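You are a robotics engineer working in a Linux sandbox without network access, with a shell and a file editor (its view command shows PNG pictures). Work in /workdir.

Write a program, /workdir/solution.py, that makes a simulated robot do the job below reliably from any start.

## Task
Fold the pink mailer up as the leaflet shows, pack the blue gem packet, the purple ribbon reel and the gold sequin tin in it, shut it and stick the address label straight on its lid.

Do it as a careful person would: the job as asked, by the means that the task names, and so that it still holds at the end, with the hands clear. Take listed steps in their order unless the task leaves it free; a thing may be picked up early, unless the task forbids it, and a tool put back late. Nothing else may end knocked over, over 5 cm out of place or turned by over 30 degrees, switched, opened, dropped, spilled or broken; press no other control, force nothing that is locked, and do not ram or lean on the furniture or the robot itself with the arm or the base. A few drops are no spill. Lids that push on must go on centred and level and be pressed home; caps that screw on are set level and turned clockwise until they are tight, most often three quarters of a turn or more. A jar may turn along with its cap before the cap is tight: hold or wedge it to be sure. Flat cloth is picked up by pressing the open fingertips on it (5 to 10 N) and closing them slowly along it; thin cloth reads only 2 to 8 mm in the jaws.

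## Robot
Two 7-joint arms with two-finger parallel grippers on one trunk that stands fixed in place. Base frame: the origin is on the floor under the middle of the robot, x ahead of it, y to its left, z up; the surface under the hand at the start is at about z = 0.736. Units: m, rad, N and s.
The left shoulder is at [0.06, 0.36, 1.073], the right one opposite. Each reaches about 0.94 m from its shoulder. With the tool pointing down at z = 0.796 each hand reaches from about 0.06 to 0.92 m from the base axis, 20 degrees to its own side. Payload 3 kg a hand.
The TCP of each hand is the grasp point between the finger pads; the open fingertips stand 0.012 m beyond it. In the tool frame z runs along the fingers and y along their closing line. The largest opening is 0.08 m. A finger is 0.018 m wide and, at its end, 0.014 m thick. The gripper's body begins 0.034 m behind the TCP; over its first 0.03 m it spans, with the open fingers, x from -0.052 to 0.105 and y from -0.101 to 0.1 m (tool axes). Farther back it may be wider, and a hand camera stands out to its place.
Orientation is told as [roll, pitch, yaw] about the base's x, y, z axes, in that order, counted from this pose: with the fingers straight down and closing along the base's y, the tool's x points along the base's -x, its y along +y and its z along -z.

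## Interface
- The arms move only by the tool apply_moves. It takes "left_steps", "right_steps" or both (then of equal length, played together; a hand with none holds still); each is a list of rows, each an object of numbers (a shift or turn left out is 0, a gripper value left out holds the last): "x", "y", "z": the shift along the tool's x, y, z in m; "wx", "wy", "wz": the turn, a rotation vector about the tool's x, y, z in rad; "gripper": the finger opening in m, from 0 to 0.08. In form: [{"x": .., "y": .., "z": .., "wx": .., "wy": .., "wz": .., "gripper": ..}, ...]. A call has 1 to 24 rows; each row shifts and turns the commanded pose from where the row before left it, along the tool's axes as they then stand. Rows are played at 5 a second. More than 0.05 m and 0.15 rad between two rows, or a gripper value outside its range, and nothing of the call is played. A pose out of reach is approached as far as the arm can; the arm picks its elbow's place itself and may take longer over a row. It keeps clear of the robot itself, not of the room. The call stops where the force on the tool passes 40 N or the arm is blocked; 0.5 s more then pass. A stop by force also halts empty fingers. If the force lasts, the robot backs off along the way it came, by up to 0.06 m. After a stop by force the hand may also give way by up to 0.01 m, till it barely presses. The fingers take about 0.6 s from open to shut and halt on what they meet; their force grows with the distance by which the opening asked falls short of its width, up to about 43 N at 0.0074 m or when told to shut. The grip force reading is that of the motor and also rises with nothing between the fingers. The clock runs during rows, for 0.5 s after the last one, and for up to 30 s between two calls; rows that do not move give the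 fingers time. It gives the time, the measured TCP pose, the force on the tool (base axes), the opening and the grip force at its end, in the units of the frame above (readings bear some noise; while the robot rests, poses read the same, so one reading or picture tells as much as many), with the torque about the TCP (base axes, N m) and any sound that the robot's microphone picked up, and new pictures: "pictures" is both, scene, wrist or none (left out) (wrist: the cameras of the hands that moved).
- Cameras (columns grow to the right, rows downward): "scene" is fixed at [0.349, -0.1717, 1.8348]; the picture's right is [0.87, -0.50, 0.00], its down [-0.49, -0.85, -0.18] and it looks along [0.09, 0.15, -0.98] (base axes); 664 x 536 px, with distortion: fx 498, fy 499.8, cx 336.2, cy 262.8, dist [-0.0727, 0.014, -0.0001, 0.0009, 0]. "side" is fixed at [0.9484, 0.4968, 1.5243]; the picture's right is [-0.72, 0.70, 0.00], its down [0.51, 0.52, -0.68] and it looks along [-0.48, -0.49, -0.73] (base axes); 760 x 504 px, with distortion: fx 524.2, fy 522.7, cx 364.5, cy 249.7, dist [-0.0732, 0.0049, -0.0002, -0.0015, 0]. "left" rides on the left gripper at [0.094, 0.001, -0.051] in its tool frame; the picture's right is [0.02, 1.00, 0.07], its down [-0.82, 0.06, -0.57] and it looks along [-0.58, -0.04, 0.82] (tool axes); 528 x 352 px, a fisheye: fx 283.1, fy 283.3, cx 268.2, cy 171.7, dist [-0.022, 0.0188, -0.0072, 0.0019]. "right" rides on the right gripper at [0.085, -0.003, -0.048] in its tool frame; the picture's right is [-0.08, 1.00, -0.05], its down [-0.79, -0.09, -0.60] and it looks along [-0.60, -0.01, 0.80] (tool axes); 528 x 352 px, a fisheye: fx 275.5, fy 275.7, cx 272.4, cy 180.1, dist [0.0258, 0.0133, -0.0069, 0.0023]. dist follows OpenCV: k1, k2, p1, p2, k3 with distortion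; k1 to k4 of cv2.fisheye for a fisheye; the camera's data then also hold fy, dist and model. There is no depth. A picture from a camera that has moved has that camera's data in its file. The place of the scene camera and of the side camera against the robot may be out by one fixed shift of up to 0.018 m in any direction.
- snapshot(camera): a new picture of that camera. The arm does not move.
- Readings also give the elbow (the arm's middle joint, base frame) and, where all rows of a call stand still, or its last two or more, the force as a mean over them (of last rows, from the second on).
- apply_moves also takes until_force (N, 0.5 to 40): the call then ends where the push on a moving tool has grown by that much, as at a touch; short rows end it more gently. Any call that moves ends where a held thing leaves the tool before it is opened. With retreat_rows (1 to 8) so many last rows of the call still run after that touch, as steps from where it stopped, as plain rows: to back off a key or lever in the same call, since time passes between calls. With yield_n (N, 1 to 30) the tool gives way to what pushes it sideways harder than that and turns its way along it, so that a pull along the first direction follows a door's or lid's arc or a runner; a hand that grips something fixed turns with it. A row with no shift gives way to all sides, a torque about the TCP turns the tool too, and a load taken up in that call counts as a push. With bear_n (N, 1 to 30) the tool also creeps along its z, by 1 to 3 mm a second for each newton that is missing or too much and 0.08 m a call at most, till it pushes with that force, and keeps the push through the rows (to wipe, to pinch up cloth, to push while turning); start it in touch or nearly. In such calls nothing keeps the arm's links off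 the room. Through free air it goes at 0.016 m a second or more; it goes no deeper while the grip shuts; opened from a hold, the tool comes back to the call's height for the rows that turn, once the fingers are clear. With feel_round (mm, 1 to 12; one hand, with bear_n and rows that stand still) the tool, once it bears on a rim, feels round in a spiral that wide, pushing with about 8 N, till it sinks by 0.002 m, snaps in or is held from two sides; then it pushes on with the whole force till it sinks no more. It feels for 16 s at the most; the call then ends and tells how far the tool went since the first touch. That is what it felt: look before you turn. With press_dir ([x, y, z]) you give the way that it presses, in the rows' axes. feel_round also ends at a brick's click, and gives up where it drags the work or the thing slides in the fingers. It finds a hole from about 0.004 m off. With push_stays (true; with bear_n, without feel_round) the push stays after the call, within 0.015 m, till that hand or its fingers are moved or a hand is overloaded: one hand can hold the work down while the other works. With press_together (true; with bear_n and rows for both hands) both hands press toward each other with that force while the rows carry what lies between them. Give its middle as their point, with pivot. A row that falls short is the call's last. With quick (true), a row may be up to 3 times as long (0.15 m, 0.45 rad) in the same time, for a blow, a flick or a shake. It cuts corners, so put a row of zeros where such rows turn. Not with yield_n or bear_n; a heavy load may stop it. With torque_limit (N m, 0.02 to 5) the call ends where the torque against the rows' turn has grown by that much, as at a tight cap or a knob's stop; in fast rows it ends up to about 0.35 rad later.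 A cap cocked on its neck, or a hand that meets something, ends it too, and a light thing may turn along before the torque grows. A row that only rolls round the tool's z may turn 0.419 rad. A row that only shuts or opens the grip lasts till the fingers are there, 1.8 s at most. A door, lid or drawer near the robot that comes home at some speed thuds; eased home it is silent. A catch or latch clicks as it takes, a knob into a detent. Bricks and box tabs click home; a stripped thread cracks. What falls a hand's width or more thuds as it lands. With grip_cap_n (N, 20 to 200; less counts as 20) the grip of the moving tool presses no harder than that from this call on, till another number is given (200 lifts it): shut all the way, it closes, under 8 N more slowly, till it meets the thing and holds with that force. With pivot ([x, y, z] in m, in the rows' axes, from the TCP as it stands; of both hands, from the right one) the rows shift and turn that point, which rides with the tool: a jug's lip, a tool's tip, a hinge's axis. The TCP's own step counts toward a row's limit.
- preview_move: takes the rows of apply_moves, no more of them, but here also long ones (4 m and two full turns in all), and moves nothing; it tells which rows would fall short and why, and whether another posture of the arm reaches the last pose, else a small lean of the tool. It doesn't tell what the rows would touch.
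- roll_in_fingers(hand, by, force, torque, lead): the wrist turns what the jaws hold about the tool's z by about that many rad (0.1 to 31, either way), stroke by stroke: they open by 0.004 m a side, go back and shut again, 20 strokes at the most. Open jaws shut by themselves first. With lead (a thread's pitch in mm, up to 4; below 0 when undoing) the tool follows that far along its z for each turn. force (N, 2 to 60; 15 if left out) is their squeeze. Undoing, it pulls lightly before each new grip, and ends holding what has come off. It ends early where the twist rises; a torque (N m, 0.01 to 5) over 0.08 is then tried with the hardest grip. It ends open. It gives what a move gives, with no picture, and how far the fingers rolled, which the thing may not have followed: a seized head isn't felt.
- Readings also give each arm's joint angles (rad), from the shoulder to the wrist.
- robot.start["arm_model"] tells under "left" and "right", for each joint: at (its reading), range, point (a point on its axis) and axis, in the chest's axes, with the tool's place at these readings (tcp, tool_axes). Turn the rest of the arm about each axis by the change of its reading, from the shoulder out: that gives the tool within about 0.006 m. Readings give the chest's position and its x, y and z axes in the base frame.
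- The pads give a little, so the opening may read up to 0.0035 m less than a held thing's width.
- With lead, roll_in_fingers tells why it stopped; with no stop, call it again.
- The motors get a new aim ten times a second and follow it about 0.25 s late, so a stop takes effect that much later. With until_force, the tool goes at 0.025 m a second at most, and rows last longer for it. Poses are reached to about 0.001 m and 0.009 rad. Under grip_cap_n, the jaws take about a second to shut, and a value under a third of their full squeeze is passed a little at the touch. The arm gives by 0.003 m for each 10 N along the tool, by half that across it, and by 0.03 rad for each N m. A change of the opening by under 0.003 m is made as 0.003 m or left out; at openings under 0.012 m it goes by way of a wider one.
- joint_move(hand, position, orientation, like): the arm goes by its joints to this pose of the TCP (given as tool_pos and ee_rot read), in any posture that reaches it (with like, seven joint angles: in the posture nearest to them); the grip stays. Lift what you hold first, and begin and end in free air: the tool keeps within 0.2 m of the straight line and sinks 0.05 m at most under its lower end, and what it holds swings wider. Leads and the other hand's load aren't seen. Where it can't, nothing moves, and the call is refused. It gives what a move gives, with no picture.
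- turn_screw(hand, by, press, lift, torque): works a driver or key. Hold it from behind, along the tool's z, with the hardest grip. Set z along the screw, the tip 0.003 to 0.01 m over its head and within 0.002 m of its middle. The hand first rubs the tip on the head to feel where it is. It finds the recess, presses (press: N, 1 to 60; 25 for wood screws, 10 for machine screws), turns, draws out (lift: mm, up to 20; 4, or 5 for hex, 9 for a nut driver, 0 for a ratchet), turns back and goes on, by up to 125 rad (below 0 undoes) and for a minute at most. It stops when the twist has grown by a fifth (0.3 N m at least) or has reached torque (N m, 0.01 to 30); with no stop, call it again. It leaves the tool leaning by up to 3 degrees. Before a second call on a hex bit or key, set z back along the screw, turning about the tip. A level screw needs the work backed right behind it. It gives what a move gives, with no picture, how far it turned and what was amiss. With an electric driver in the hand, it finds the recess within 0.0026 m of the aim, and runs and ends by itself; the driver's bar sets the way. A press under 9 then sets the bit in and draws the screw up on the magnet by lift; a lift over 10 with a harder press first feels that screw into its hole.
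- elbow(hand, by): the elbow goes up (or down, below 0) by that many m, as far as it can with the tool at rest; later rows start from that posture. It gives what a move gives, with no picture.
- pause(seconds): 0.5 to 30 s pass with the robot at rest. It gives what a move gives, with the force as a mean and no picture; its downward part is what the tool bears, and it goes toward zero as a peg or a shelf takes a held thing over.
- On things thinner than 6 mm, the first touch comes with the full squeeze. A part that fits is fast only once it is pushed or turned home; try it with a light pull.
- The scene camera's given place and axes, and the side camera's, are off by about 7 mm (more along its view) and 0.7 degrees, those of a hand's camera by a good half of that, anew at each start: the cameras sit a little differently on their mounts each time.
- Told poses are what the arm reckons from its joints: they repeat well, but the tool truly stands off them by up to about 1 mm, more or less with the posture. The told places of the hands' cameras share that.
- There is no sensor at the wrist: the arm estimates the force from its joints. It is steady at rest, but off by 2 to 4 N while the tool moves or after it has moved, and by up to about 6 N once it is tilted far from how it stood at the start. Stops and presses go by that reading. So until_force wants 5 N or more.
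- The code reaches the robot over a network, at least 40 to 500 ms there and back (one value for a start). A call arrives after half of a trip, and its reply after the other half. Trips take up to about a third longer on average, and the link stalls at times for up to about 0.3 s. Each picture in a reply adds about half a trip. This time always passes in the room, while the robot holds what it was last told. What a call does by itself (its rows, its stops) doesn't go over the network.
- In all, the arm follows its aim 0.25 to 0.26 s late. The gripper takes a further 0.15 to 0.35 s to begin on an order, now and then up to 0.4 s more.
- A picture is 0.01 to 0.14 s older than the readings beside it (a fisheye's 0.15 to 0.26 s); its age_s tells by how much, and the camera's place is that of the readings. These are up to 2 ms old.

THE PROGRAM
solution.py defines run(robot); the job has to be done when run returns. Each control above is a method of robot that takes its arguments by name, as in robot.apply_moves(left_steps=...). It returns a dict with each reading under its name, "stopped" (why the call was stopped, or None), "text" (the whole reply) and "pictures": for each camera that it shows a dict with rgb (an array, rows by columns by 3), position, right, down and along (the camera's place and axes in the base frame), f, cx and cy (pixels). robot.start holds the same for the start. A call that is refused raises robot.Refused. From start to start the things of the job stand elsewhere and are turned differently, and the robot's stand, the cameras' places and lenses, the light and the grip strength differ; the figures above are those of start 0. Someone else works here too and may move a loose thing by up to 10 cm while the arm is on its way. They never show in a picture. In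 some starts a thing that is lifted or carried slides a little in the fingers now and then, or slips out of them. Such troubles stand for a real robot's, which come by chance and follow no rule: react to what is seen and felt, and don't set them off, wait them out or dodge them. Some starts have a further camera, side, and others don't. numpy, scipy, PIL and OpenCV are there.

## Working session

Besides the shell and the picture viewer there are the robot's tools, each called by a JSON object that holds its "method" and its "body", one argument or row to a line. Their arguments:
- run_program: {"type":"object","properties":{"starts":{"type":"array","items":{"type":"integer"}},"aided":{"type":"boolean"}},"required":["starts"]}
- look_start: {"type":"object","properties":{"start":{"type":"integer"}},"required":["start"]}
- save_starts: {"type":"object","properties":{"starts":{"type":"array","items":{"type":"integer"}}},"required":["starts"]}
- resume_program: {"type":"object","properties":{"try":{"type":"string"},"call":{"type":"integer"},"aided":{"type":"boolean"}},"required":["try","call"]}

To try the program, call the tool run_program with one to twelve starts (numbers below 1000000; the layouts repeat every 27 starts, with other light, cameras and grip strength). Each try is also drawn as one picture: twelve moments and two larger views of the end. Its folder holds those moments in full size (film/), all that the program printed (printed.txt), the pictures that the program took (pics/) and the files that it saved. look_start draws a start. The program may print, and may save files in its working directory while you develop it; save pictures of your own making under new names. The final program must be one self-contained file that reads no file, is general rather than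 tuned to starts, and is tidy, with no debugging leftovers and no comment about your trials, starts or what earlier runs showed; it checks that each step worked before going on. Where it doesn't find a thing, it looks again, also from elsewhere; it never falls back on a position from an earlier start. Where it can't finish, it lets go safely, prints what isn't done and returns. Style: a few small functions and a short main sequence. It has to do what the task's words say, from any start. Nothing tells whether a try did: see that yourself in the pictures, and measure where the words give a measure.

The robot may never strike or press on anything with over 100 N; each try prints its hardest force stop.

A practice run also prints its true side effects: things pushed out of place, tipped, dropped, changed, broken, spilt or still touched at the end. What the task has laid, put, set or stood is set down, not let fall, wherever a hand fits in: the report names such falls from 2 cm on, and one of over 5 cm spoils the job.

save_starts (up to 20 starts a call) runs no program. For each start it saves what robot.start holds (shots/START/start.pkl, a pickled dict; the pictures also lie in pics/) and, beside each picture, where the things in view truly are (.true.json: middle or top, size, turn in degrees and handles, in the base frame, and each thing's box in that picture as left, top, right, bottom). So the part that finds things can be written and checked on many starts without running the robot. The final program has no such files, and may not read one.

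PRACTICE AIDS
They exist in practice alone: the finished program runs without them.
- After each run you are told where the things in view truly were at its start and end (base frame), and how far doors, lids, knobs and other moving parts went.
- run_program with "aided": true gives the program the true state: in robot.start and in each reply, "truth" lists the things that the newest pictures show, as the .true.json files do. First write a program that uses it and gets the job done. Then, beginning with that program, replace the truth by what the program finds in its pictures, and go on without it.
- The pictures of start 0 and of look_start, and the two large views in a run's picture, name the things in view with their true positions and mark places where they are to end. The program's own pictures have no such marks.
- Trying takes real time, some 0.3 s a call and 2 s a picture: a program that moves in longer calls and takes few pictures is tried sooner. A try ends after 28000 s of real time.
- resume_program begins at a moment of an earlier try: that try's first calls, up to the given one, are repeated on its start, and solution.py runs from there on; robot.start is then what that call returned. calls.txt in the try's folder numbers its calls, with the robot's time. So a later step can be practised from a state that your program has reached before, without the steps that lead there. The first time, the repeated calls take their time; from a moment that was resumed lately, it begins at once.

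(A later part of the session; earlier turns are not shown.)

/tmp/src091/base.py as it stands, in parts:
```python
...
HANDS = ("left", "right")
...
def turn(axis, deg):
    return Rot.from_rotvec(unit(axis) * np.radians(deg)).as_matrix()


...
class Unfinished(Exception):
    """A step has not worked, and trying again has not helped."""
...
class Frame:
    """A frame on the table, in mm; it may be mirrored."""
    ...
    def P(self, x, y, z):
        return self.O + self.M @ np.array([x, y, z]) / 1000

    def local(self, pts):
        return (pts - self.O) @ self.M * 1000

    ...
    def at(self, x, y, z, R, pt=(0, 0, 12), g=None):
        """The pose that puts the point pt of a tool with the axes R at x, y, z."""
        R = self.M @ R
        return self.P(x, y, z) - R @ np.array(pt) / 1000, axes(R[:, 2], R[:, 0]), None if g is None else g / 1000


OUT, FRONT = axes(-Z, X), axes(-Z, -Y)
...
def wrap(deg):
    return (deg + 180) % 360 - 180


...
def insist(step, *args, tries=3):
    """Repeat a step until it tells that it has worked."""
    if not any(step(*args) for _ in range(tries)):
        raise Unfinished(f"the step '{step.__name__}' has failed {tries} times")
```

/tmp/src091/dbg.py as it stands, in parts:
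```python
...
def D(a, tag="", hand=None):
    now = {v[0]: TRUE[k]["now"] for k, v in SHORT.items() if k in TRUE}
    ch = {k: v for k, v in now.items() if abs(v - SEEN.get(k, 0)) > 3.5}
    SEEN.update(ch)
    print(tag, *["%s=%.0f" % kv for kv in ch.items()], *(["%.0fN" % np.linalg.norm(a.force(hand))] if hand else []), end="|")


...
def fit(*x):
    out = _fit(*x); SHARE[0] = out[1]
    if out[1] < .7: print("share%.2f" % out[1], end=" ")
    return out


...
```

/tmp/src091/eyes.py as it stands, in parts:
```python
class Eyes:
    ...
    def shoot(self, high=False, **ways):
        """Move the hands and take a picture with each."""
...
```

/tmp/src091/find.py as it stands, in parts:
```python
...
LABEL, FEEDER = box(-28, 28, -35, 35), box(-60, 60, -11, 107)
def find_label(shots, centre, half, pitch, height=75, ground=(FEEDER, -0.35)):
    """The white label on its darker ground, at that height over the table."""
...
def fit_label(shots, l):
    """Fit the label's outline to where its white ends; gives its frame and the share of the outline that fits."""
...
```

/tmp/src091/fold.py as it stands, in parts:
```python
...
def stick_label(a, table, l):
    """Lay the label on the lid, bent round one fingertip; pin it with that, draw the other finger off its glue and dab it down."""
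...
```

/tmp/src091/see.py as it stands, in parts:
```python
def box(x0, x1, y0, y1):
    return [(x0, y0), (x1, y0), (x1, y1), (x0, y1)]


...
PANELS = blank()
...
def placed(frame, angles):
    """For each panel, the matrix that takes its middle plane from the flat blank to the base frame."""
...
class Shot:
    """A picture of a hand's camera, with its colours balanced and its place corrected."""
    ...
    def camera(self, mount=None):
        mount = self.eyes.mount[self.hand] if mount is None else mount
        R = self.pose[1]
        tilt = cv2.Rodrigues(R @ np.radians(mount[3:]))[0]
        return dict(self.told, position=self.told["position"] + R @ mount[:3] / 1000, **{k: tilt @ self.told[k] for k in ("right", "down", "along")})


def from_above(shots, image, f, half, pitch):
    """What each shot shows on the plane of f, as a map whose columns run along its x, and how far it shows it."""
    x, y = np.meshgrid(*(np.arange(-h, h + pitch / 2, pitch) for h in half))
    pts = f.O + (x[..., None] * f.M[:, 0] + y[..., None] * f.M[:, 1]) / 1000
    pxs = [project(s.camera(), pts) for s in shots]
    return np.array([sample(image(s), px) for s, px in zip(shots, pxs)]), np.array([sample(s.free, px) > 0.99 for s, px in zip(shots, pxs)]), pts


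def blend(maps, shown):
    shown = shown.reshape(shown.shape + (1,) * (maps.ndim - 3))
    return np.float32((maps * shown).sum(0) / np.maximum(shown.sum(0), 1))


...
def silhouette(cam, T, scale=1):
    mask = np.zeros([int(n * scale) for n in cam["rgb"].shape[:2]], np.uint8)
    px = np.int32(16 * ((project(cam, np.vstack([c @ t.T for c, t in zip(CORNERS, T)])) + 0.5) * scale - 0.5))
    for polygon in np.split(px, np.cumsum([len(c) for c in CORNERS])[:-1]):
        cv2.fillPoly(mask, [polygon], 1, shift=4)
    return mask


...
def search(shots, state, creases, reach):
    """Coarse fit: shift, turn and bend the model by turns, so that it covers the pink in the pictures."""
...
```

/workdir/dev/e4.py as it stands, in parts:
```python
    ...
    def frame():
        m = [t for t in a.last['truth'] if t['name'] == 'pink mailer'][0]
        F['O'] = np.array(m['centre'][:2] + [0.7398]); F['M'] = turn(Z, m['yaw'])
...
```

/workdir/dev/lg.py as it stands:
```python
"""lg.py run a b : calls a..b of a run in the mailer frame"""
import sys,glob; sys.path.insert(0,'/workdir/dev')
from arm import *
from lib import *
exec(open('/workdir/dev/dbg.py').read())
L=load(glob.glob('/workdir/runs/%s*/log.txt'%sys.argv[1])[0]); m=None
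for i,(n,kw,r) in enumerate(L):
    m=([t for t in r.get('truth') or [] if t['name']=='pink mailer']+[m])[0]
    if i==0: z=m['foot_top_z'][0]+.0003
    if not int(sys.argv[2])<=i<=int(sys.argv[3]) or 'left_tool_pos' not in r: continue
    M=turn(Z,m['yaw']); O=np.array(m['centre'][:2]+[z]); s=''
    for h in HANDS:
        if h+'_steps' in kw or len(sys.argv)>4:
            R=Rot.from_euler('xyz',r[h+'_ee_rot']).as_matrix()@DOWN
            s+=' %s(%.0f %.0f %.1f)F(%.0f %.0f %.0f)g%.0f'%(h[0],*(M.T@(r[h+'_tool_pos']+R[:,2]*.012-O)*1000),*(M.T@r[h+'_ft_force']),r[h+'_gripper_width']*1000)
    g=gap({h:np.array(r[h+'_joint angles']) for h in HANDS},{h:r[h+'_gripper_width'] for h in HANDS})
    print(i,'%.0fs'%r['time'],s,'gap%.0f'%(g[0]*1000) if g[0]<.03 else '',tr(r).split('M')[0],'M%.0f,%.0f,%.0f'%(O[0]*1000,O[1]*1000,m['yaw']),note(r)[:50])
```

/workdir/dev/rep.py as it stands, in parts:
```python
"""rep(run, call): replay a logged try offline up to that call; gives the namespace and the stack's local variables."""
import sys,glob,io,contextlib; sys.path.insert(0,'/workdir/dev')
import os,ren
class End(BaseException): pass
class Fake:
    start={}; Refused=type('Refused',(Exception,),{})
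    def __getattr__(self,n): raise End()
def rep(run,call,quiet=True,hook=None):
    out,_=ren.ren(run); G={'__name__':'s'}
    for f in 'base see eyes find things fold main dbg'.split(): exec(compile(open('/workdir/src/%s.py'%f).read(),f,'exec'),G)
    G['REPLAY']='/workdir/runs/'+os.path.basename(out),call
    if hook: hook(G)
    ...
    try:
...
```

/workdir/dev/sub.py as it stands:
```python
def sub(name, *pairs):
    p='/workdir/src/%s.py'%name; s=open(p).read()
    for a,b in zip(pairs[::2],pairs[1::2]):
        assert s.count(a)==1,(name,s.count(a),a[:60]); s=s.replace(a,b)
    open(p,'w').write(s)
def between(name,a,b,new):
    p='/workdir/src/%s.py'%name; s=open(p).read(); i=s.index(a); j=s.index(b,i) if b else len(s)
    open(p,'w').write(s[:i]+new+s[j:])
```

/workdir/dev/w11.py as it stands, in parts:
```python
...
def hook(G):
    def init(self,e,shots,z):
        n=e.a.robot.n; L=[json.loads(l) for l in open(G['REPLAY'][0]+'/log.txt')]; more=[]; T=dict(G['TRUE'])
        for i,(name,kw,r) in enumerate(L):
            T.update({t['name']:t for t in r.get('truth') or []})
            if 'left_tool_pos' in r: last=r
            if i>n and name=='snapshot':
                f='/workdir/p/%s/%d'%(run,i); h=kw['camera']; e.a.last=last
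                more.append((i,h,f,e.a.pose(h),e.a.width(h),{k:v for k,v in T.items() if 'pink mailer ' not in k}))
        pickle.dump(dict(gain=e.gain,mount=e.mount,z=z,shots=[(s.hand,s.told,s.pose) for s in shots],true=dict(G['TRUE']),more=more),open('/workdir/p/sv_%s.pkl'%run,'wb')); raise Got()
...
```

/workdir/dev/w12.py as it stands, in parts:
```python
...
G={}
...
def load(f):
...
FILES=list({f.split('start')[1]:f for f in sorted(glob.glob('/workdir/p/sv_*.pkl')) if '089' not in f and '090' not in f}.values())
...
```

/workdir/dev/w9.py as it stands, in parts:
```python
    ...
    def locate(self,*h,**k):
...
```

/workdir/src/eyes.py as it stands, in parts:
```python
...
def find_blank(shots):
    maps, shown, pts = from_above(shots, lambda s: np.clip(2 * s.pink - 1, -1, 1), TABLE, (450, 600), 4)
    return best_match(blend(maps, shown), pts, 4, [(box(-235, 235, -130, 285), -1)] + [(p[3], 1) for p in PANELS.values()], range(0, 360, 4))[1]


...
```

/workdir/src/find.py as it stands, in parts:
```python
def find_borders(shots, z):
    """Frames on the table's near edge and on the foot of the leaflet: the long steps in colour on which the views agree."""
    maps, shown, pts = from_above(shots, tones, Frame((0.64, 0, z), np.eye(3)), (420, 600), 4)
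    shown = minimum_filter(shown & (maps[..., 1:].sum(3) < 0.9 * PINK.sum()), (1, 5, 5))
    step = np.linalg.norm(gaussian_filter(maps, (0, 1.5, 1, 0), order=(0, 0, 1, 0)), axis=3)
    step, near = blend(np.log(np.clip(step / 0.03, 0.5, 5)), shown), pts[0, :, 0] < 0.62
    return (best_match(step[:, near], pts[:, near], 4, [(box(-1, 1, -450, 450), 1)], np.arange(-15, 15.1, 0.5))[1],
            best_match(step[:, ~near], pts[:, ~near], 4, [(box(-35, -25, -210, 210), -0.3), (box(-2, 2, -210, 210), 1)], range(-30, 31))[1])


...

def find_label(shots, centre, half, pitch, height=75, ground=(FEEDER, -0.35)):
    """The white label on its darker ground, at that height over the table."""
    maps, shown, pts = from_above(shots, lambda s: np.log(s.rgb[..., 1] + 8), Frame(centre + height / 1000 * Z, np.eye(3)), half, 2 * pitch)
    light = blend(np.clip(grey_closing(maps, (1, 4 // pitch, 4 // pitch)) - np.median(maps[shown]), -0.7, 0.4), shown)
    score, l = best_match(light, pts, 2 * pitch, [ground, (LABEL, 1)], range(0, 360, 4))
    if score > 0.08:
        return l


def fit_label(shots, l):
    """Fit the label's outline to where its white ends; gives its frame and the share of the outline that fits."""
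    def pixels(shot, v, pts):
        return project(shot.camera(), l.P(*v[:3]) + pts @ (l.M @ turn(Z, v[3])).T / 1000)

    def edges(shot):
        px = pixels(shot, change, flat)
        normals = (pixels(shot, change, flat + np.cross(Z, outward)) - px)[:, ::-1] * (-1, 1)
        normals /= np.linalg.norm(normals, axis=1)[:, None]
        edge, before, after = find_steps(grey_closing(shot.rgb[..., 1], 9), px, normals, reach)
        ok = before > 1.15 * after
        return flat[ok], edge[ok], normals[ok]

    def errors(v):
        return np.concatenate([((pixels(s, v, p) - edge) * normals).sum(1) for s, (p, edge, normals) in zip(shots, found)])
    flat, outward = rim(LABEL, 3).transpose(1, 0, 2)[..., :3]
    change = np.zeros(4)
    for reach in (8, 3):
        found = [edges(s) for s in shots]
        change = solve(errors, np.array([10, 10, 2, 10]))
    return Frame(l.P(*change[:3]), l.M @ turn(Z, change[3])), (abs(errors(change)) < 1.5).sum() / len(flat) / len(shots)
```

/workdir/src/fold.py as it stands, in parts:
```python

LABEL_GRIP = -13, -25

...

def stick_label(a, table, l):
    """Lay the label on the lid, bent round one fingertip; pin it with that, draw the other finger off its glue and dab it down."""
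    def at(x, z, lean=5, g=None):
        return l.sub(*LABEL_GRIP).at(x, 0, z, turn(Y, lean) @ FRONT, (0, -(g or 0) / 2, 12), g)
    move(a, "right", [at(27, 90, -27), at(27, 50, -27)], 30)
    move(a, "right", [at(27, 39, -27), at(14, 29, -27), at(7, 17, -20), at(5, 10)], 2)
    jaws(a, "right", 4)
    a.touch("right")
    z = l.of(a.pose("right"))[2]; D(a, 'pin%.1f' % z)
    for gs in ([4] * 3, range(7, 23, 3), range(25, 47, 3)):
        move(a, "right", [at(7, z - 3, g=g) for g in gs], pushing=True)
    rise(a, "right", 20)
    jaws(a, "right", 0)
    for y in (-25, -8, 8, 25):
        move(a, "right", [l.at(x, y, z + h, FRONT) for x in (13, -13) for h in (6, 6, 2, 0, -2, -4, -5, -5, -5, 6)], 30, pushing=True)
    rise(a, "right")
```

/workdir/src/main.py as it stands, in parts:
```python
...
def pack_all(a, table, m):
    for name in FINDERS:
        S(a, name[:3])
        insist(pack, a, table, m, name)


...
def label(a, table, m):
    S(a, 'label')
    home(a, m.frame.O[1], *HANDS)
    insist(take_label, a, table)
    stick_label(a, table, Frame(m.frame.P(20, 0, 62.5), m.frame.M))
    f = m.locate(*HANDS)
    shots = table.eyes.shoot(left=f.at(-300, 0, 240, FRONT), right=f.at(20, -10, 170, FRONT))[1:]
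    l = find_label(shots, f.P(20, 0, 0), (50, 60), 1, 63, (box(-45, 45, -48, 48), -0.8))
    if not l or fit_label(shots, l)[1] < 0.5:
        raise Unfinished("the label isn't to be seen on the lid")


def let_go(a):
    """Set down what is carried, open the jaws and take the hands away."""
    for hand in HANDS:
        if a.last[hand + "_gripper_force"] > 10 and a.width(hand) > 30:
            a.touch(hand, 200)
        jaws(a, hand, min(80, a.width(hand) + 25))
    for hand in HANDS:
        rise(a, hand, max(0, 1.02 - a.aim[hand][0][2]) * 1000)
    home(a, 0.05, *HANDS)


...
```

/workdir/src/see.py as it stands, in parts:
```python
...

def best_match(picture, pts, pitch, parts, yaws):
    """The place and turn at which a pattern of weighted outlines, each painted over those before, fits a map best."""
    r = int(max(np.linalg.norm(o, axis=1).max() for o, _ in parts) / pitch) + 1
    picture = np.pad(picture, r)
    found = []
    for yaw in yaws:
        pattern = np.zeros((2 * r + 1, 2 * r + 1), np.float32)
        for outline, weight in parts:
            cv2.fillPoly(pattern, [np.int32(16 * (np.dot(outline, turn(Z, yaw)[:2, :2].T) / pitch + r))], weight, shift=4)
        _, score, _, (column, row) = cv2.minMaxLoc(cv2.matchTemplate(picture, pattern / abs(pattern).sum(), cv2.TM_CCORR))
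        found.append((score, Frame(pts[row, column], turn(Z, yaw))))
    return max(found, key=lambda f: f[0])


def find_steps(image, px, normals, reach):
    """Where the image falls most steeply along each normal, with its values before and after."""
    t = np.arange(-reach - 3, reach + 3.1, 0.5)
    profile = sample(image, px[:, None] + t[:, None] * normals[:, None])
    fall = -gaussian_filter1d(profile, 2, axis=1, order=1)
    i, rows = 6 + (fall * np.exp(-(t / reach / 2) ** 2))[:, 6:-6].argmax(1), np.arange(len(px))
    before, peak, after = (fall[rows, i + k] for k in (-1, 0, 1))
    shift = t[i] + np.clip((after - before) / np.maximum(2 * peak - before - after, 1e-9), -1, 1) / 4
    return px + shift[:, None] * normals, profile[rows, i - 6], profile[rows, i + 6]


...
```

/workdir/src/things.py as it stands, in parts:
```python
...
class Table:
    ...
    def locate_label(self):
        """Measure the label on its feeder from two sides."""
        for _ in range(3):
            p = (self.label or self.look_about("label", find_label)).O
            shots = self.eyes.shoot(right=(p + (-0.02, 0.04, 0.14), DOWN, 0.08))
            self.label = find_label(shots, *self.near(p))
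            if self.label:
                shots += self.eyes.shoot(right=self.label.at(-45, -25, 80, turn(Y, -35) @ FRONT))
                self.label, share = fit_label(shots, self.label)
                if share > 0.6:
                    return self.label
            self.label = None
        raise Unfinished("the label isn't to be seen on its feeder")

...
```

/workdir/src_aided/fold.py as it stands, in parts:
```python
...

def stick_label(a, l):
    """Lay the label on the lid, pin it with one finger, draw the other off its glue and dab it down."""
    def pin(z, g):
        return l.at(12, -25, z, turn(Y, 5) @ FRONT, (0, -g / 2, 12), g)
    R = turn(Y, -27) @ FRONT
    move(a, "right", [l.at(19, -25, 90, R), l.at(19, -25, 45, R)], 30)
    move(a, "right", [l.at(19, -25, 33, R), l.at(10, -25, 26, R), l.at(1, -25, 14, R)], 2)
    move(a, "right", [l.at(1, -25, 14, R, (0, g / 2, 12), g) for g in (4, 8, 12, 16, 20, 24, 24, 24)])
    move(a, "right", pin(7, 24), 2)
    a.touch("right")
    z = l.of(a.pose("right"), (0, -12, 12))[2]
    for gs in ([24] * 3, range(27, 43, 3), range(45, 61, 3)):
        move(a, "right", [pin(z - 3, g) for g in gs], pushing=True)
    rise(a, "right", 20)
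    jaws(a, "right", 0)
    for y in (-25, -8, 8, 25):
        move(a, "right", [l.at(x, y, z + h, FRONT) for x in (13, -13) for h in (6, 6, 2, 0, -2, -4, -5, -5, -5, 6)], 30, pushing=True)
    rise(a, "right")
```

View /workdir/v/a.png

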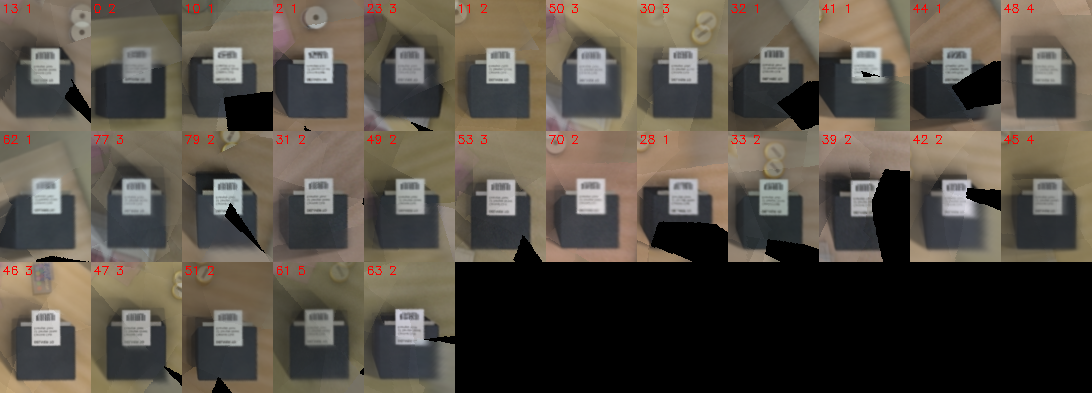

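```bash
cd /workdir && cat > /tmp/q2.py <<'E'
import sys; sys.path.insert(0,'/workdir/dev')
from w12 import *
SIDES=[box(-44,-31,-8,35),box(31,44,-8,35),box(-44,44,38,49)]
def scores(shots,centre,half,pitch,height=75,unseen=-.3):
    maps, shown, pts = from_above(shots, lambda s: np.log(s.rgb[..., 1] + 8), Frame(centre + height / 1000 * Z, np.eye(3)), half, 2 * pitch)
    light = blend(np.clip(grey_closing(maps, (1, 4 // pitch, 4 // pitch)) - np.median(maps[shown]), -1.2, 0.6)-unseen, shown)
    p=2*pitch; r=int(70/p)+1; pic=np.pad(light,r,mode='edge'); out=[]
    def mean(o,yaw):
        pat=np.zeros((2*r+1,2*r+1),np.float32); cv2.fillPoly(pat,[np.int32(16*(np.dot(o,turn(Z,yaw)[:2,:2].T)/p+r))],1,shift=4)
        return cv2.matchTemplate(pic,pat/pat.sum(),cv2.TM_CCORR)
    yaws=range(-150,-29,4)
    for yaw in yaws: out.append(mean(LABEL,yaw)-np.max([mean(o,yaw) for o in SIDES],0))
    return np.max(out,0),np.array(yaws)[np.argmax(out,0)],pts
for f in FILES:
    r,S,more=load(f); t=r['true']['address label']; s=f.split('start')[1][:-4]+':'
    area=(np.array([.58,-.05,r['z']]),(320,620),2)
    for shots,ar in [(S,area),([S[1]],area),([S[0]],area),([more(0)[0]],(np.r_[t['centre'][:2],r['z']],(140,140),1))]:
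        sc,yw,pts=scores(shots,*ar); d=np.linalg.norm(pts[...,:2]-t['centre'][:2],axis=2)
        i=np.unravel_index(np.where(d<.04,sc,-9).argmax(),sc.shape)
        s+='  %5.2f/%.2f %2.0fmm %3.0f'%(sc[i],sc[d>.06].max(),d[i]*1000,wrap(yw[i]-t['yaw']))
    print(s)
E
python3 /tmp/q2.py
```

```text
13:   0.80/0.26  4mm  -2   0.32/0.43 29mm  54   0.08/0.38  4mm  10   0.86/0.24  4mm  -2
0:   0.78/0.21  2mm  -3   0.82/0.37  2mm  -3   0.01/0.31 39mm -55   0.87/0.30  2mm  -3
10:   0.82/0.29  6mm  -3   0.82/0.26  6mm  -3   0.00/0.37 18mm -31   0.90/0.30  2mm  -3
2:   0.85/0.39  0mm   5   0.86/0.42  4mm   1   0.00/0.25 29mm  25   0.93/0.24  4mm  -3
23:   0.76/0.34  6mm  -6   0.84/0.39  4mm  -6   0.04/0.33  4mm  -6   0.94/0.28  4mm   2
11:   0.76/0.39  9mm   1   0.75/0.45  9mm   1   0.00/0.49 37mm  25   0.90/0.23  4mm  -3
50:   0.68/0.28  9mm  -6   0.72/0.44  4mm  -6   0.20/0.27 39mm  70   0.85/0.29  6mm   2
30:   0.81/0.21  8mm   3   0.76/0.33  1mm  -9   0.01/0.33 39mm -13   0.90/0.27  4mm  -1
32:   0.82/0.29  6mm   4   0.82/0.27  6mm   4   0.00/0.38 23mm -36   0.88/0.33  3mm  -4
41:   0.76/0.32  7mm  12   0.59/0.46 16mm   0   0.00/0.35 39mm -24   0.92/0.30  2mm   0
44:   0.60/0.18  7mm  18   0.58/0.40  7mm  18   0.01/0.30 40mm -66   0.87/0.25  2mm  -6
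48:   0.74/0.23  6mm   0   0.76/0.36  2mm   0   0.70/0.27  2mm   0   0.89/0.25  2mm  -4
62:   0.82/0.26  4mm   6   0.83/0.44  4mm   6   0.00/0.29 40mm -10   0.88/0.32  0mm  -2
77:   0.72/0.29  0mm  -6   0.76/0.36  4mm  -6   0.23/0.29  6mm   6   0.87/0.26  4mm   2
79:   0.76/0.26  2mm  -2   0.40/0.37  2mm  -2   0.00/0.26 38mm  86   0.83/0.26  4mm  -6
31:   0.81/0.19  8mm  -4   0.81/0.41  1mm  -4   0.00/0.36 38mm -56   0.83/0.24  3mm  -4
49:   0.79/0.29  7mm   8   0.65/0.32  3mm   8   0.01/0.27 40mm -56   0.91/0.28  4mm   0
53:   0.87/0.22  9mm   6   0.86/0.33  9mm   6   0.00/0.28 39mm   6   0.96/0.29  7mm   2
70:   0.79/0.20  3mm  -2   0.80/0.43  3mm  -2   0.00/0.19 38mm  74    nan/nan 40mm -46
28:   0.84/0.22  4mm   3   0.84/0.29  4mm   3   0.00/0.27 32mm  47   0.12/0.16 40mm  39
33:   0.87/0.30  5mm  -7   0.87/0.36  5mm   5   0.13/0.33 40mm  69   0.90/0.28  4mm  -3
39:   0.62/0.27 19mm  62   0.60/0.31 16mm  66   0.01/0.37 36mm -18   0.96/0.27  6mm  -2
42:   0.57/0.20 22mm  64   0.18/0.25 39mm  40   0.01/0.28  7mm -12   0.90/0.21  4mm  -4
45:   0.77/0.20  6mm   7   0.79/0.36  3mm  -5   0.01/0.25 38mm -53   0.93/0.26  2mm  -1
46:   0.86/0.24  9mm  -4   0.88/0.43  3mm  -4   0.13/0.32 40mm  96   0.94/0.32  3mm  -4
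47:   0.85/0.25  4mm   2   0.89/0.42  4mm   2   0.45/0.30 33mm  90   0.97/0.26  4mm  -2
51:   0.83/0.21  3mm   5   0.83/0.50  3mm  -7   0.00/0.22 17mm -39   0.89/0.25  4mm  -3
61:   0.74/0.28  4mm   6   0.53/0.34  4mm  -2   0.62/0.36 18mm  78   0.84/0.26  4mm  -2
63:   0.76/0.16  2mm  -2   0.72/0.32  2mm  -2   0.00/0.29 38mm -26   0.93/0.27  3mm  -2
numpy/_core/fromnumeric.py:3860: RuntimeWarning: Mean of empty slice.
  return _methods._mean(a, axis=axis, dtype=dtype,
numpy/_core/_methods.py:144: RuntimeWarning: invalid value encountered in divide
  ret = ret.dtype.type(ret / rcount)
```

```bash
cd /workdir && cat > /tmp/ed.py <<'E'
import sys; sys.path.insert(0,'/workdir/dev')
from sub import *
between('see','def best_match(','def find_steps','''def match(picture, pitch, parts, yaw):
    """How well a turned pattern of weighted outlines, each painted over those before, fits at each place of a map."""
    r = int(max(np.linalg.norm(o, axis=1).max() for o, _ in parts) / pitch) + 1
    pattern = np.zeros((2 * r + 1, 2 * r + 1), np.float32)
    for outline, weight in parts:
        cv2.fillPoly(pattern, [np.int32(16 * (np.dot(outline, turn(Z, yaw)[:2, :2].T) / pitch + r))], weight, shift=4)
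    return cv2.matchTemplate(np.pad(picture, r), pattern / abs(pattern).sum(), cv2.TM_CCORR)


def best_match(scores, pts, yaws):
    """The highest of the scores over all turns and all places of a map, and the frame there."""
    score, _, (column, row), yaw = max((*cv2.minMaxLoc(scores(yaw))[1:], yaw) for yaw in yaws)
    return score, Frame(pts[row, column], turn(Z, yaw))


''')
sub('eyes','''    return best_match(blend(maps, shown), pts, 4, [(box(-235, 235, -130, 285), -1)] + [(p[3], 1) for p in PANELS.values()], range(0, 360, 4))[1]''',
'''    pattern = [(box(-235, 235, -130, 285), -1)] + [(p[3], 1) for p in PANELS.values()]
    return best_match(partial(match, blend(maps, shown), 4, pattern), pts, range(0, 360, 4))[1]''')
sub('find','''    return (best_match(step[:, near], pts[:, near], 4, [(box(-1, 1, -450, 450), 1)], np.arange(-15, 15.1, 0.5))[1],
            best_match(step[:, ~near], pts[:, ~near], 4, [(box(-35, -25, -210, 210), -0.3), (box(-2, 2, -210, 210), 1)], range(-30, 31))[1])''',
'''    edge, foot = [(box(-1, 1, -450, 450), 1)], [(box(-35, -25, -210, 210), -0.3), (box(-2, 2, -210, 210), 1)]
    return (best_match(partial(match, step[:, near], 4, edge), pts[:, near], np.arange(-15, 15.1, 0.5))[1],
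            best_match(partial(match, step[:, ~near], 4, foot), pts[:, ~near], range(-30, 31))[1])''')
between('find','def find_label(','def fit_label','''def find_label(shots, centre, half, pitch, height=75, contrast=0.53):
    """The label at that height over the table, its free end towards the robot: lighter than what lies along its other three sides."""
    def lighter(yaw):
        label, *beside = (match(light, 2 * pitch, [(o, 1)], yaw) for o in (LABEL, box(-44, -31, -8, 35), box(31, 44, -8, 35), box(-44, 44, 38, 49)))
        return label - np.max(beside, 0)
    maps, shown, pts = from_above(shots, lambda s: np.log(s.rgb[..., 1] + 8), Frame(centre + height / 1000 * Z, np.eye(3)), half, 2 * pitch)
    light = blend(np.clip(grey_closing(maps, (1, 4 // pitch, 4 // pitch)) - np.median(maps[shown]), -1.2, 0.6) + 0.3, shown)
    score, l = best_match(lighter, pts, range(-150, -29, 4))
    if score > contrast:
        return l


''')
sub('things','''            if self.label:
                shots +=''','''            if self.label and fit_label(shots, self.label)[1] > 0.5:
                shots +=''')
sub('main','insist(pack, a, table, m, name)','insist(pack, a, table, m, name, tries=8)')
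E
python3 /tmp/ed.py && cat > /tmp/q3.py <<'E'
import sys; sys.path.insert(0,'/workdir/dev')
from w12 import *
import w12
b=G['best_match']; SC=[0]
def bm(*a):
    r=b(*a); SC[0]=r[0]; return r
G['best_match']=bm
for f in FILES:
    r,S,more=load(f); t=r['true']['address label']; s=f[14:-4]+':'
    l=find_label(S,np.array([.58,-.05,r['z']]),(320,620),2); s+=' %.0fmm'%(np.linalg.norm(l.O-t['centre'])*1000)
    if 'start70' not in f:
        sh=[more(0)[0]]; l=find_label(sh,np.r_[l.O[:2],r['z']],(140,140),1)
        s+=' first %.2f'%fit_label(sh,l)[1] if l else ' None'
    sh,T=more(-1); m=T['pink mailer']; t=T['address label']
    if np.linalg.norm(np.subtract(t['centre'],m['centre'])[:2])<.06:
        fr=Frame(m['centre'][:2]+[r['z']],turn(Z,m['yaw']))
        l=find_label([sh],fr.P(20,0,0),(50,60),1,63,-1); k,share=fit_label([sh],l)
        s+=' lid %.2f %.2f %.0fmm %.1f'%(SC[0],share,np.linalg.norm((k.O-t['centre'])[:2])*1000,wrap(k.yaw-t['yaw']))
    print(s)
E
python3 /tmp/q3.py
```

```text
077_start13: 5mm first 0.89
085_start0: 2mm first 0.98 lid 0.46 0.73 2mm -3.6
085_start10: 6mm first 0.98 lid 0.42 0.07 21mm -47.7
085_start2: 0mm first 0.98 lid 0.42 0.11 26mm -41.2
079_start23: 6mm first 0.94 lid 0.38 0.06 22mm -43.8
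085_start11: 9mm first 1.00 lid 0.39 0.11 22mm -46.6
085_start50: 9mm first 0.89
086_start30: 8mm first 0.98 lid 0.42 0.09 19mm -56.6
088_start32: 6mm first 0.98
086_start41: 7mm first 0.93 lid 0.47 1.00 2mm -0.4
088_start44: 7mm first 0.96 lid 0.50 1.00 2mm 0.4
086_start48: 6mm first 0.98 lid 0.42 0.80 1mm -2.2
088_start62: 4mm first 0.95 lid 0.50 1.00 2mm -0.3
086_start77: 0mm first 0.89 lid 0.39 0.09 20mm -54.4
088_start79: 2mm first 0.89 lid 0.41 0.33 10mm -85.3
088_start31: 8mm first 0.88 lid 0.39 0.11 17mm -54.1
088_start49: 7mm first 0.95 lid 0.41 1.00 2mm -0.5
088_start53: 9mm first 0.98
088_start70: 3mm lid 0.41 0.72 4mm -3.0
091_start28: 4mm None
091_start33: 5mm first 0.99
091_start39: 19mm first 1.00 lid 0.44 1.00 1mm -0.3
091_start42: 22mm first 0.98 lid 0.33 0.82 2mm -2.3
091_start45: 6mm first 0.95 lid 0.44 1.00 2mm 0.6
091_start46: 9mm first 0.93 lid 0.46 0.82 4mm -1.7
091_start47: 4mm first 0.96 lid 0.39 1.00 3mm -0.5
091_start51: 3mm first 0.91
091_start61: 4mm first 0.88 lid 0.39 0.84 3mm -2.7
091_start63: 2mm first 0.98
```

```bash
cd /workdir && cat > /tmp/ed.py <<'E'
import sys; sys.path.insert(0,'/workdir/dev')
from sub import *
sub('find','def find_label(shots, centre, half, pitch, height=75, contrast=0.53):','def find_label(shots, centre, half, pitch):',
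'"""The label at that height over the table, its free end','"""The label on top of its feeder, its free end',
'Frame(centre + height / 1000 * Z, np.eye(3)), half, 2 * pitch)','Frame(centre + 0.075 * Z, np.eye(3)), half, 2 * pitch)','score > contrast','score > 0.53')
between('main','    stick_label(a, table, Frame(','def let_go','''    stick_label(a, Frame(m.frame.P(*LABEL_PLACE), m.frame.M))
    f = m.locate(*HANDS)
    shots = table.eyes.shoot(left=f.at(-300, 0, 240, FRONT), right=f.at(20, -10, 170, FRONT))[1:]
    l, share = fit_label(shots, Frame(f.P(*LABEL_PLACE), f.M)); D(a, 'label %.2f %.1f' % (share, wrap(l.yaw - f.yaw)))
    if share < 0.5 or abs(wrap(l.yaw - f.yaw)) > 8:
        raise Unfinished("the label isn't to be seen straight in its place on the lid")


''')
sub('fold','LABEL_GRIP = -13, -25','LABEL_GRIP, LABEL_PLACE = (-13, -25), (20, 0, 62.5)','def stick_label(a, table, l):','def stick_label(a, l):')
E
python3 /tmp/ed.py && sed -i 's/l=find_label(\[sh\],fr.P(20,0,0),(50,60),1,63,-1);/l=Frame(fr.P(20,0,62.5),fr.M); s+=" off%.0f"%(np.linalg.norm((l.O-t["centre"])[:2])*1000);/' /tmp/q3.py && python3 /tmp/q3.py | grep lid
for r in "091_start33 215" "091_start51 250" "091_start39 235"; do echo $r; done | OMP_NUM_THREADS=1 xargs -P2 -L1 python3 dev/w9.py
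```

```text
085_start0: 2mm first 0.98 off4 lid 0.87 1.00 2mm -0.5
085_start10: 6mm first 0.98 off9 lid 0.90 1.00 1mm 0.3
085_start2: 0mm first 0.98 off9 lid 0.93 1.00 1mm -0.2
079_start23: 6mm first 0.94 off10 lid 0.94 0.90 2mm 2.1
085_start11: 9mm first 1.00 off14 lid 0.89 0.34 14mm 0.0
086_start30: 8mm first 0.98 off8 lid 0.90 0.94 3mm -0.3
086_start41: 7mm first 0.93 off4 lid 0.92 1.00 2mm -0.4
088_start44: 7mm first 0.96 off3 lid 0.87 0.99 2mm 0.4
086_start48: 6mm first 0.98 off4 lid 0.89 1.00 2mm 0.3
088_start62: 4mm first 0.95 off5 lid 0.88 1.00 2mm -0.3
086_start77: 0mm first 0.89 off3 lid 0.87 1.00 0mm -0.4
088_start79: 2mm first 0.89 off14 lid 0.84 0.70 3mm -3.0
088_start31: 8mm first 0.88 off9 lid 0.82 1.00 4mm -0.2
088_start49: 7mm first 0.95 off6 lid 0.91 0.99 2mm -1.1
088_start70: 3mm off4 lid 0.79 1.00 3mm 0.5
091_start39: 19mm first 1.00 off1 lid 0.96 0.99 1mm -0.3
091_start42: 22mm first 0.98 off2 lid 0.89 1.00 2mm 0.2
091_start45: 6mm first 0.95 off4 lid 0.93 1.00 2mm 0.6
091_start46: 9mm first 0.93 off3 lid 0.92 1.00 2mm 0.1
091_start47: 4mm first 0.96 off1 lid 0.97 1.00 3mm -0.4
091_start61: 4mm first 0.88 off4 lid 0.84 1.00 1mm -0.7
```

```bash
cd /workdir && cat > /tmp/q4.py <<'E'
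import sys,pickle,glob,types,numpy as np,cv2
np.set_printoptions(suppress=True,precision=1)
G={}
for f in 'base see'.split(): exec(open('/workdir/src/%s.py'%f).read(),G)
globals().update(G); I=[]
for run in ('091_start33','091_start51','091_start39'):
    R=pickle.load(open('/workdir/p/%s.pkl'%run,'rb')); print(run,[r['n'] for r in R])
    for r in R:
        if r['bent']!=['back']: continue
        e=types.SimpleNamespace(gain=r['gain'],mount=r['mount']); shots=[Shot(e,h,t,p,80) for h,t,p in r['shots']]
        s0=(Frame(r['O'],r['M']),r['angles']); st=search(shots,s0,r['bent'],r['reach']); play={c:6 if c in r['bent'] else 2.5 for c in sorted(r.get('loose',r['bent']))}
        (fr,a),sh=fit(shots,st,play); (f2,a2),sh2=fit(shots,s0,play)
        print(r['n'],shots[0].hand,'exp',s0[0].local(r['tc'])[:2],'srch',st[0].local(r['tc'])[:2],'fit',fr.local(r['tc'])[:2],'%.2f'%sh,'direct',f2.local(r['tc'])[:2],'%.2f'%sh2,[(c,round(r['angles'][c]),round(a[c]),round(r['true'][c])) for c in r['true'] if abs(r['angles'][c]-r['true'][c])>5 or c=='back'])
        if sh<.7 and len(I)<4:
            im=shots[0].told['rgb'][:,:,::-1].copy(); cv2.drawContours(im,cv2.findContours(silhouette(shots[0].camera(),placed(fr,a)),1,1)[0],-1,(0,255,0)); I.append(im)
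I+=[I[0]*0]*(-len(I)%2); cv2.imwrite('/workdir/v/a.png',np.vstack([np.hstack(I[i:i+2]) for i in range(0,len(I),2)]))
E
python3 /tmp/q4.py
```

```text
091_start33 [54, 73, 99, 129, 159, 184, 192, 202, 214]
184 left exp [ -1.9 -12.1] srch [-0.4  2.8] fit [ 0.5 -0.9] 0.94 direct [ 0.5 -1. ] 0.94 [('back', 85, 87, 86)]
192 right exp [ 0.5 -0.9] srch [ 2.1 -0.9] fit [ 1.2 -1.1] 0.92 direct [ 1.2 -1.1] 0.92 [('back', 87, 86, 86)]
202 right exp [ 0.2 -1.2] srch [7.7 0.3] fit [ 6.8 -1.3] 0.59 direct [-0.1 -1.3] 0.81 [('back', 86, 87, 87), ('right outer', 0, 0, 7), ('right top', 0, 0, 11)]
091_start51 [80, 100, 127, 157, 187, 213, 222, 226, 236, 249]
213 left exp [ -3.2 -10.5] srch [-0.  -1.6] fit [ 0.1 -0.7] 0.94 direct [ 0.1 -0.7] 0.94 [('back', 85, 84, 84)]
222 right exp [ 0.1 -0.7] srch [ 0.1 -0.7] fit [-0.5 -0.9] 0.91 direct [-0.5 -0.9] 0.91 [('back', 84, 84, 83)]
226 right exp [-0.5 -0.9] srch [2.6 3.6] fit [-0.7 -0.1] 0.94 direct [-0.7 -0.2] 0.94 [('back', 84, 88, 87)]
236 right exp [-0.7 -0.1] srch [6.8 0. ] fit [7.4 0.1] 0.62 direct [-0.6 -0.1] 0.86 [('back', 88, 88, 88), ('right outer', 0, 0, 7), ('right top', 0, 0, 11)]
091_start39 [78, 94, 120, 151, 180, 206, 214, 224, 228]
206 left exp [-2.1 -9.7] srch [ 1.1 -0.8] fit [ 0.2 -1.7] 0.94 direct [ 0.2 -1.7] 0.94 [('back', 85, 86, 86)]
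214 right exp [ 0.2 -1.7] srch [ 0.2 -0.2] fit [ 0.2 -3.4] 0.87 direct [ 0.1 -3.4] 0.88 [('back', 86, 87, 86)]
224 right exp [ 0.1 -2.4] srch [7.6 2. ] fit [ 7.2 -2. ] 0.61 direct [-0.3 -2.1] 0.81 [('back', 87, 88, 88), ('right outer', 0, 0, 6), ('right top', 0, 0, 11)]
228 right exp [ 7.2 -2. ] srch [-4.8 -3.4] fit [-0.6 -2.3] 0.76 direct [ 1.9 -2.4] 0.70 [('back', 88, 87, 86), ('right outer', 0, 0, 6), ('right top', 0, 0, 11)]
```

View /workdir/v/a.png

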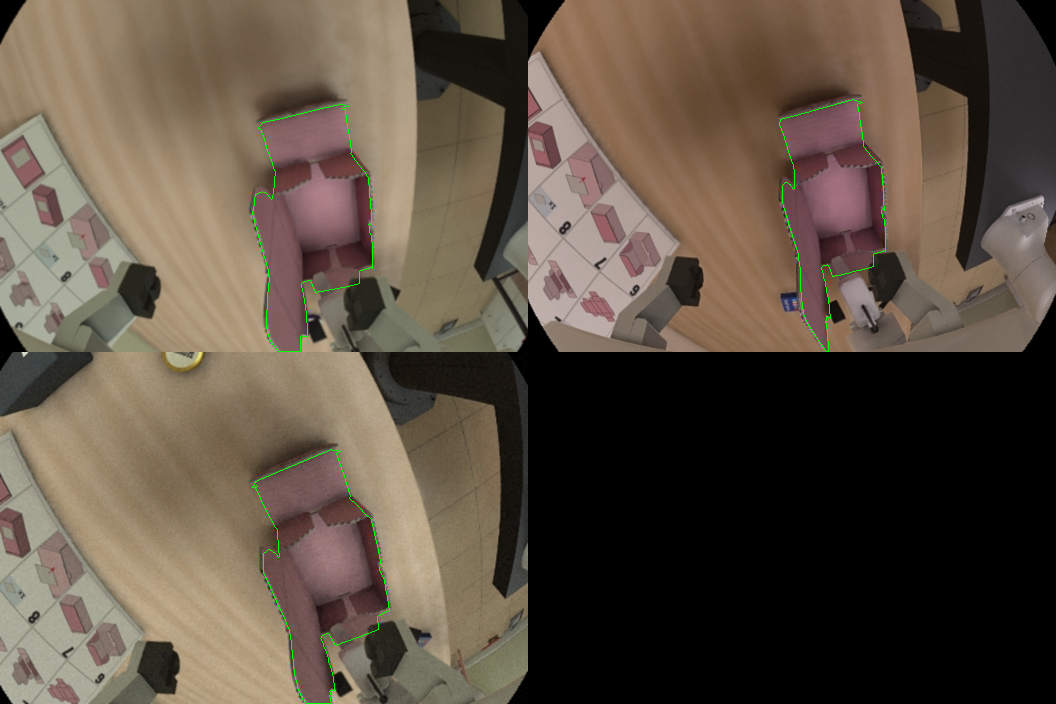

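```bash
cd /workdir && grep -h -o "# side [rl].*" runs/091_*/printed.txt runs/088_*/printed.txt | cut -c1-260 | head -24; python3 dev/lg.py 091_start63 100 114 | cut -c1-200; grep -o "# room.*" runs/091_start63/printed.txt | cut -c1-900
```

```text
# side r @192: fold ro=7 rt=11 ri=133 1N|> ri=73|share0.59 <202 -7,1,-0.4>[!205 stopped in row 24 (right hand): F 40 N] up w2.9 lbe=117 lw=7 ro=61 rt=-1 ri=41 2N|rest B=69 ro=25 ri=66|share0.14 share0.66 <217 15,-0,0.2 ro38/25 ri21/66>
# side r @214: fold ro=6 rt=11 ri=133 3N|> ri=73|share0.61 <224 -7,2,-0.8>trim2|<228 1,2,0.2>up w2.9 ro=1 rt=-2 ri=21 1N|rest ro=47 ri=44|
# side l @284: pry-0.3 e0 lt=14 li=14|pry-0.3 e0 li=31| lt=1 li=12|fold lo=7 lt=11 li=132 5N|> li=73|up w2.9 lo=86 lt=-2 li=20 8N|rest lo=48 li=43|<313 2,2,0.4>
# side r @196: fold ro=5 rt=11 ri=131 1N|> B=88 lbe=94 ri=73|trim2|<212 1,1,-0.4>up w3.0 ro=1 rt=-2 ri=22 3N|rest ro=46 ri=45|
# side l @268: pry-0.2 e0 lt=14 li=15|pry-0.2 e0 li=33| lt=1 li=13|fold lo=7 lt=11 li=133 2N|> li=74|up w3.0 lo=86 lt=-2 li=20 5N|rest lo=48 li=43|
# side r @222: fold ro=4 rt=12 ri=131 2N|> B=88 ri=72|up w2.9 rt=-2 ri=21 5N|rest lbe=94 ro=47 ri=45|
# side l @287: pry0.0 e0 lt=14 li=15|pry0.0 e0 li=33| lt=1 li=13|fold lo=6 lt=11 li=133 1N|> li=74|up w2.9 lo=86 lt=-2 li=20 5N|rest lo=48 li=43|<317 1,2,0.4>
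# side r @235: fold ro=6 rt=12 ri=132 2N|> ri=72|trim2|up w2.9 lbe=94 ro=1 rt=-2 ri=21 3N|rest ro=47 ri=45|
# side l @318: pry-0.1 e1 lt=13 li=14|pry-0.1 e1 li=33| lt=1 li=13|fold lo=6 lt=11 li=132 2N|> li=72|up w2.9 lo=84 lt=-2 li=22 3N|rest lo=47 li=45|
# side r @223: fold ro=6 rt=11 ri=131 3N|> B=89 ri=72|trim3|<239 -1,1,0.0>up w3.0 ro=0 rt=-2 ri=21 8N|rest ro=47 ri=45|
# side l @297: pry-0.4 e2 lt=14 li=15|pry-0.4 e2 li=32| lt=1 li=12|fold lt=11 li=131 4N|> li=72|up w3.0 lo=84 lt=-2 li=21 5N|rest lo=47 li=44|
# side r @226: fold ro=7 rt=11 ri=133 2N|> B=88 ri=72|share0.62 <236 -7,-0,0.2>[!239 stopped in row 24 (right hand): F 43 N] up w2.9 lbe=119 lw=6 ro=65 rt=-1 ri=38 2N|rest B=70 lbe=124 ro=29 ri=64|share0.14 share0.38 share0.61 <255 7,-2,0.2 ri54/64><258 2,-1,0
# side r @209: fold ro=6 rt=11 ri=132 4N|> ri=73|<219 1,2,-0.5>up w2.9 lbe=95 ro=1 rt=-2 ri=20 6N|rest ro=48 ri=44|
# side l @275: pry-0.4 e0 lt=14 li=15|pry-0.4 e0 li=30| lt=1 li=11|fold lo=6 lt=11 li=132 1N|> li=73|up w2.9 lo=85 lt=-2 li=20 5N|rest lo=48 li=43|
# side r @199: fold ro=5 rt=11 ri=132 3N|> ri=72|share0.70 <210 1,1,-0.7>up w3.0 lbe=92 ro=0 rt=-2 ri=21 5N|rest ro=47 ri=46|
# side l @267: pry-0.3 e1 lt=13 li=16|pry-0.3 e1 li=34| lt=1 li=13|fold lo=6 lt=11 li=132 2N|> li=72|up w3.0 lo=84 lt=-2 li=21 3N|rest lo=47 li=44|
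# side r @237: fold ro=6 rt=11 ri=130 4N|> B=88 ri=72|trim2|<251 2,0,-0.5>up w2.9 ro=1 rt=-2 ri=22 4N|rest lbe=94 ro=47 ri=45|
# side l @305: pry0.0 e0 lt=14 li=15|pry0.0 e0 li=36| lt=1 li=14|fold lo=7 lt=11 li=134 4N|> li=74|up w2.9 lo=86 lt=-2 li=19 6N|rest lo=48 li=42|<334 2,0,-0.1>
# side r @240: fold lbe=94 ro=5 rt=15 ri=128 4N|> ri=70|<251 3,2,-0.8>up w2.9 ro=1 rt=1 ri=19 3N|rest ro=46 ri=42|<262 2,2,-0.1>
# side l @334: pry0.0 e0 lt=13 li=15|pry0.0 e0 li=33| lt=1 li=12|fold lo=5 lt=10 li=135 1N|> li=73|up w2.9 lo=85 lt=-2 li=21 5N|rest lo=48 li=43|<363 2,1,0.7>
# side r @247: fold lbe=93 ro=7 rt=17 ri=126 3N|> ri=70|<258 3,2,0.0>up w3.0 ro=1 rt=3 ri=17 4N|rest lbe=97 ro=46 ri=39|<269 ri48/39>
# side l @313: pry-0.1 e0 lt=14 li=15|pry-0.1 e0 li=33| lt=1 li=13|fold lo=7 lt=11 li=134 2N|> li=74|up w3.0 lo=86 lt=-2 li=20 5N|rest lo=48 li=43|<342 2,1,-0.5>
# side r @218: fold B=87 ro=5 rt=15 ri=128 2N|> ri=70|<229 2,2,-0.6>trim2|<234 2,2,-0.7>up w2.9 ro=1 rt=1 ri=19 5N|rest lbe=97 ro=46 ri=42|<245 -0,2,-0.1>
# side l @316: pry-0.0 e0 lt=13 li=15|pry-0.0 e0 li=34| lt=1 li=13|fold lo=6 lt=11 li=134 2N|> li=73|up w2.9 lo=86 lt=-2 li=20 3N|rest lo=48 li=43|
101 156s  l(-160 78 60.0)F(1 -2 -0)g0 r(159 -81 61.1)F(-0 -1 1)g0    M648,-21,-32 
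102 158s  l(-133 32 10.4)F(0 -1 1)g0    M648,-21,-32 
103 160s  l(-134 33 3.4)F(-1 0 2)g0    M648,-22,-32 
104 162s  l(-161 78 12.2)F(2 -1 -2)g0    M648,-22,-32 
105 164s  r(130 -33 9.8)F(-1 -0 0)g0    M648,-22,-32 
106 166s  r(131 -33 3.1)F(-0 -2 0)g0    M648,-21,-32 
107 168s  r(158 -81 12.0)F(0 0 -0)g0    M648,-21,-32 
108 170s  l(-149 67 2.5)F(1 1 -0)g0 r(148 -70 1.3)F(1 -1 -0)g0    M648,-21,-32 
109 172s  l(-155 64 1.7)F(-1 2 -2)g0 r(146 -69 1.7)F(2 -1 -0)g0  rfe=1  M606,10,-33 
110 174s  l(-154 65 2.4)F(-2 0 -2)g0 r(146 -67 2.0)F(2 -0 -0)g0  rfe=1  M561,42,-33 
111 177s  l(-156 65 2.2)F(-2 2 1)g0 r(147 -69 1.9)F(3 -1 -0)g0    M547,53,-52 
112 179s  l(-160 61 1.9)F(-5 1 -2)g0 r(146 -66 1.2)F(6 -3 2)g0    M538,66,-72 
113 180s  l(-158 51 3.2)F(1 -2 4)g10 r(150 -64 1.5)F(-0 0 1)g0    M539,74,-78 stopped in row 3 (left hand): the force on the too
114 183s  l(-163 51 3.1)F(0 0 2)g35    M540,69,-78 
# room @28: goal[0.53 0.09]|ribbon reel w51.6|>[ 0.49 -0.24]|down3.0|sequin tin w49.0|>[0.47 0.42]|down2.7|gem packet w44.2|>[0.71 0.36]|down3.3|[!113 stopped in row 3 (left hand): F 47 N] Not done: folding the mailer, packing it, shutting it, labelling it; stopped in row 3 (left hand): the force on the tool passed its limit at 47 N (the readings are from after the stop); the commanded pose is now the measured one.
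```

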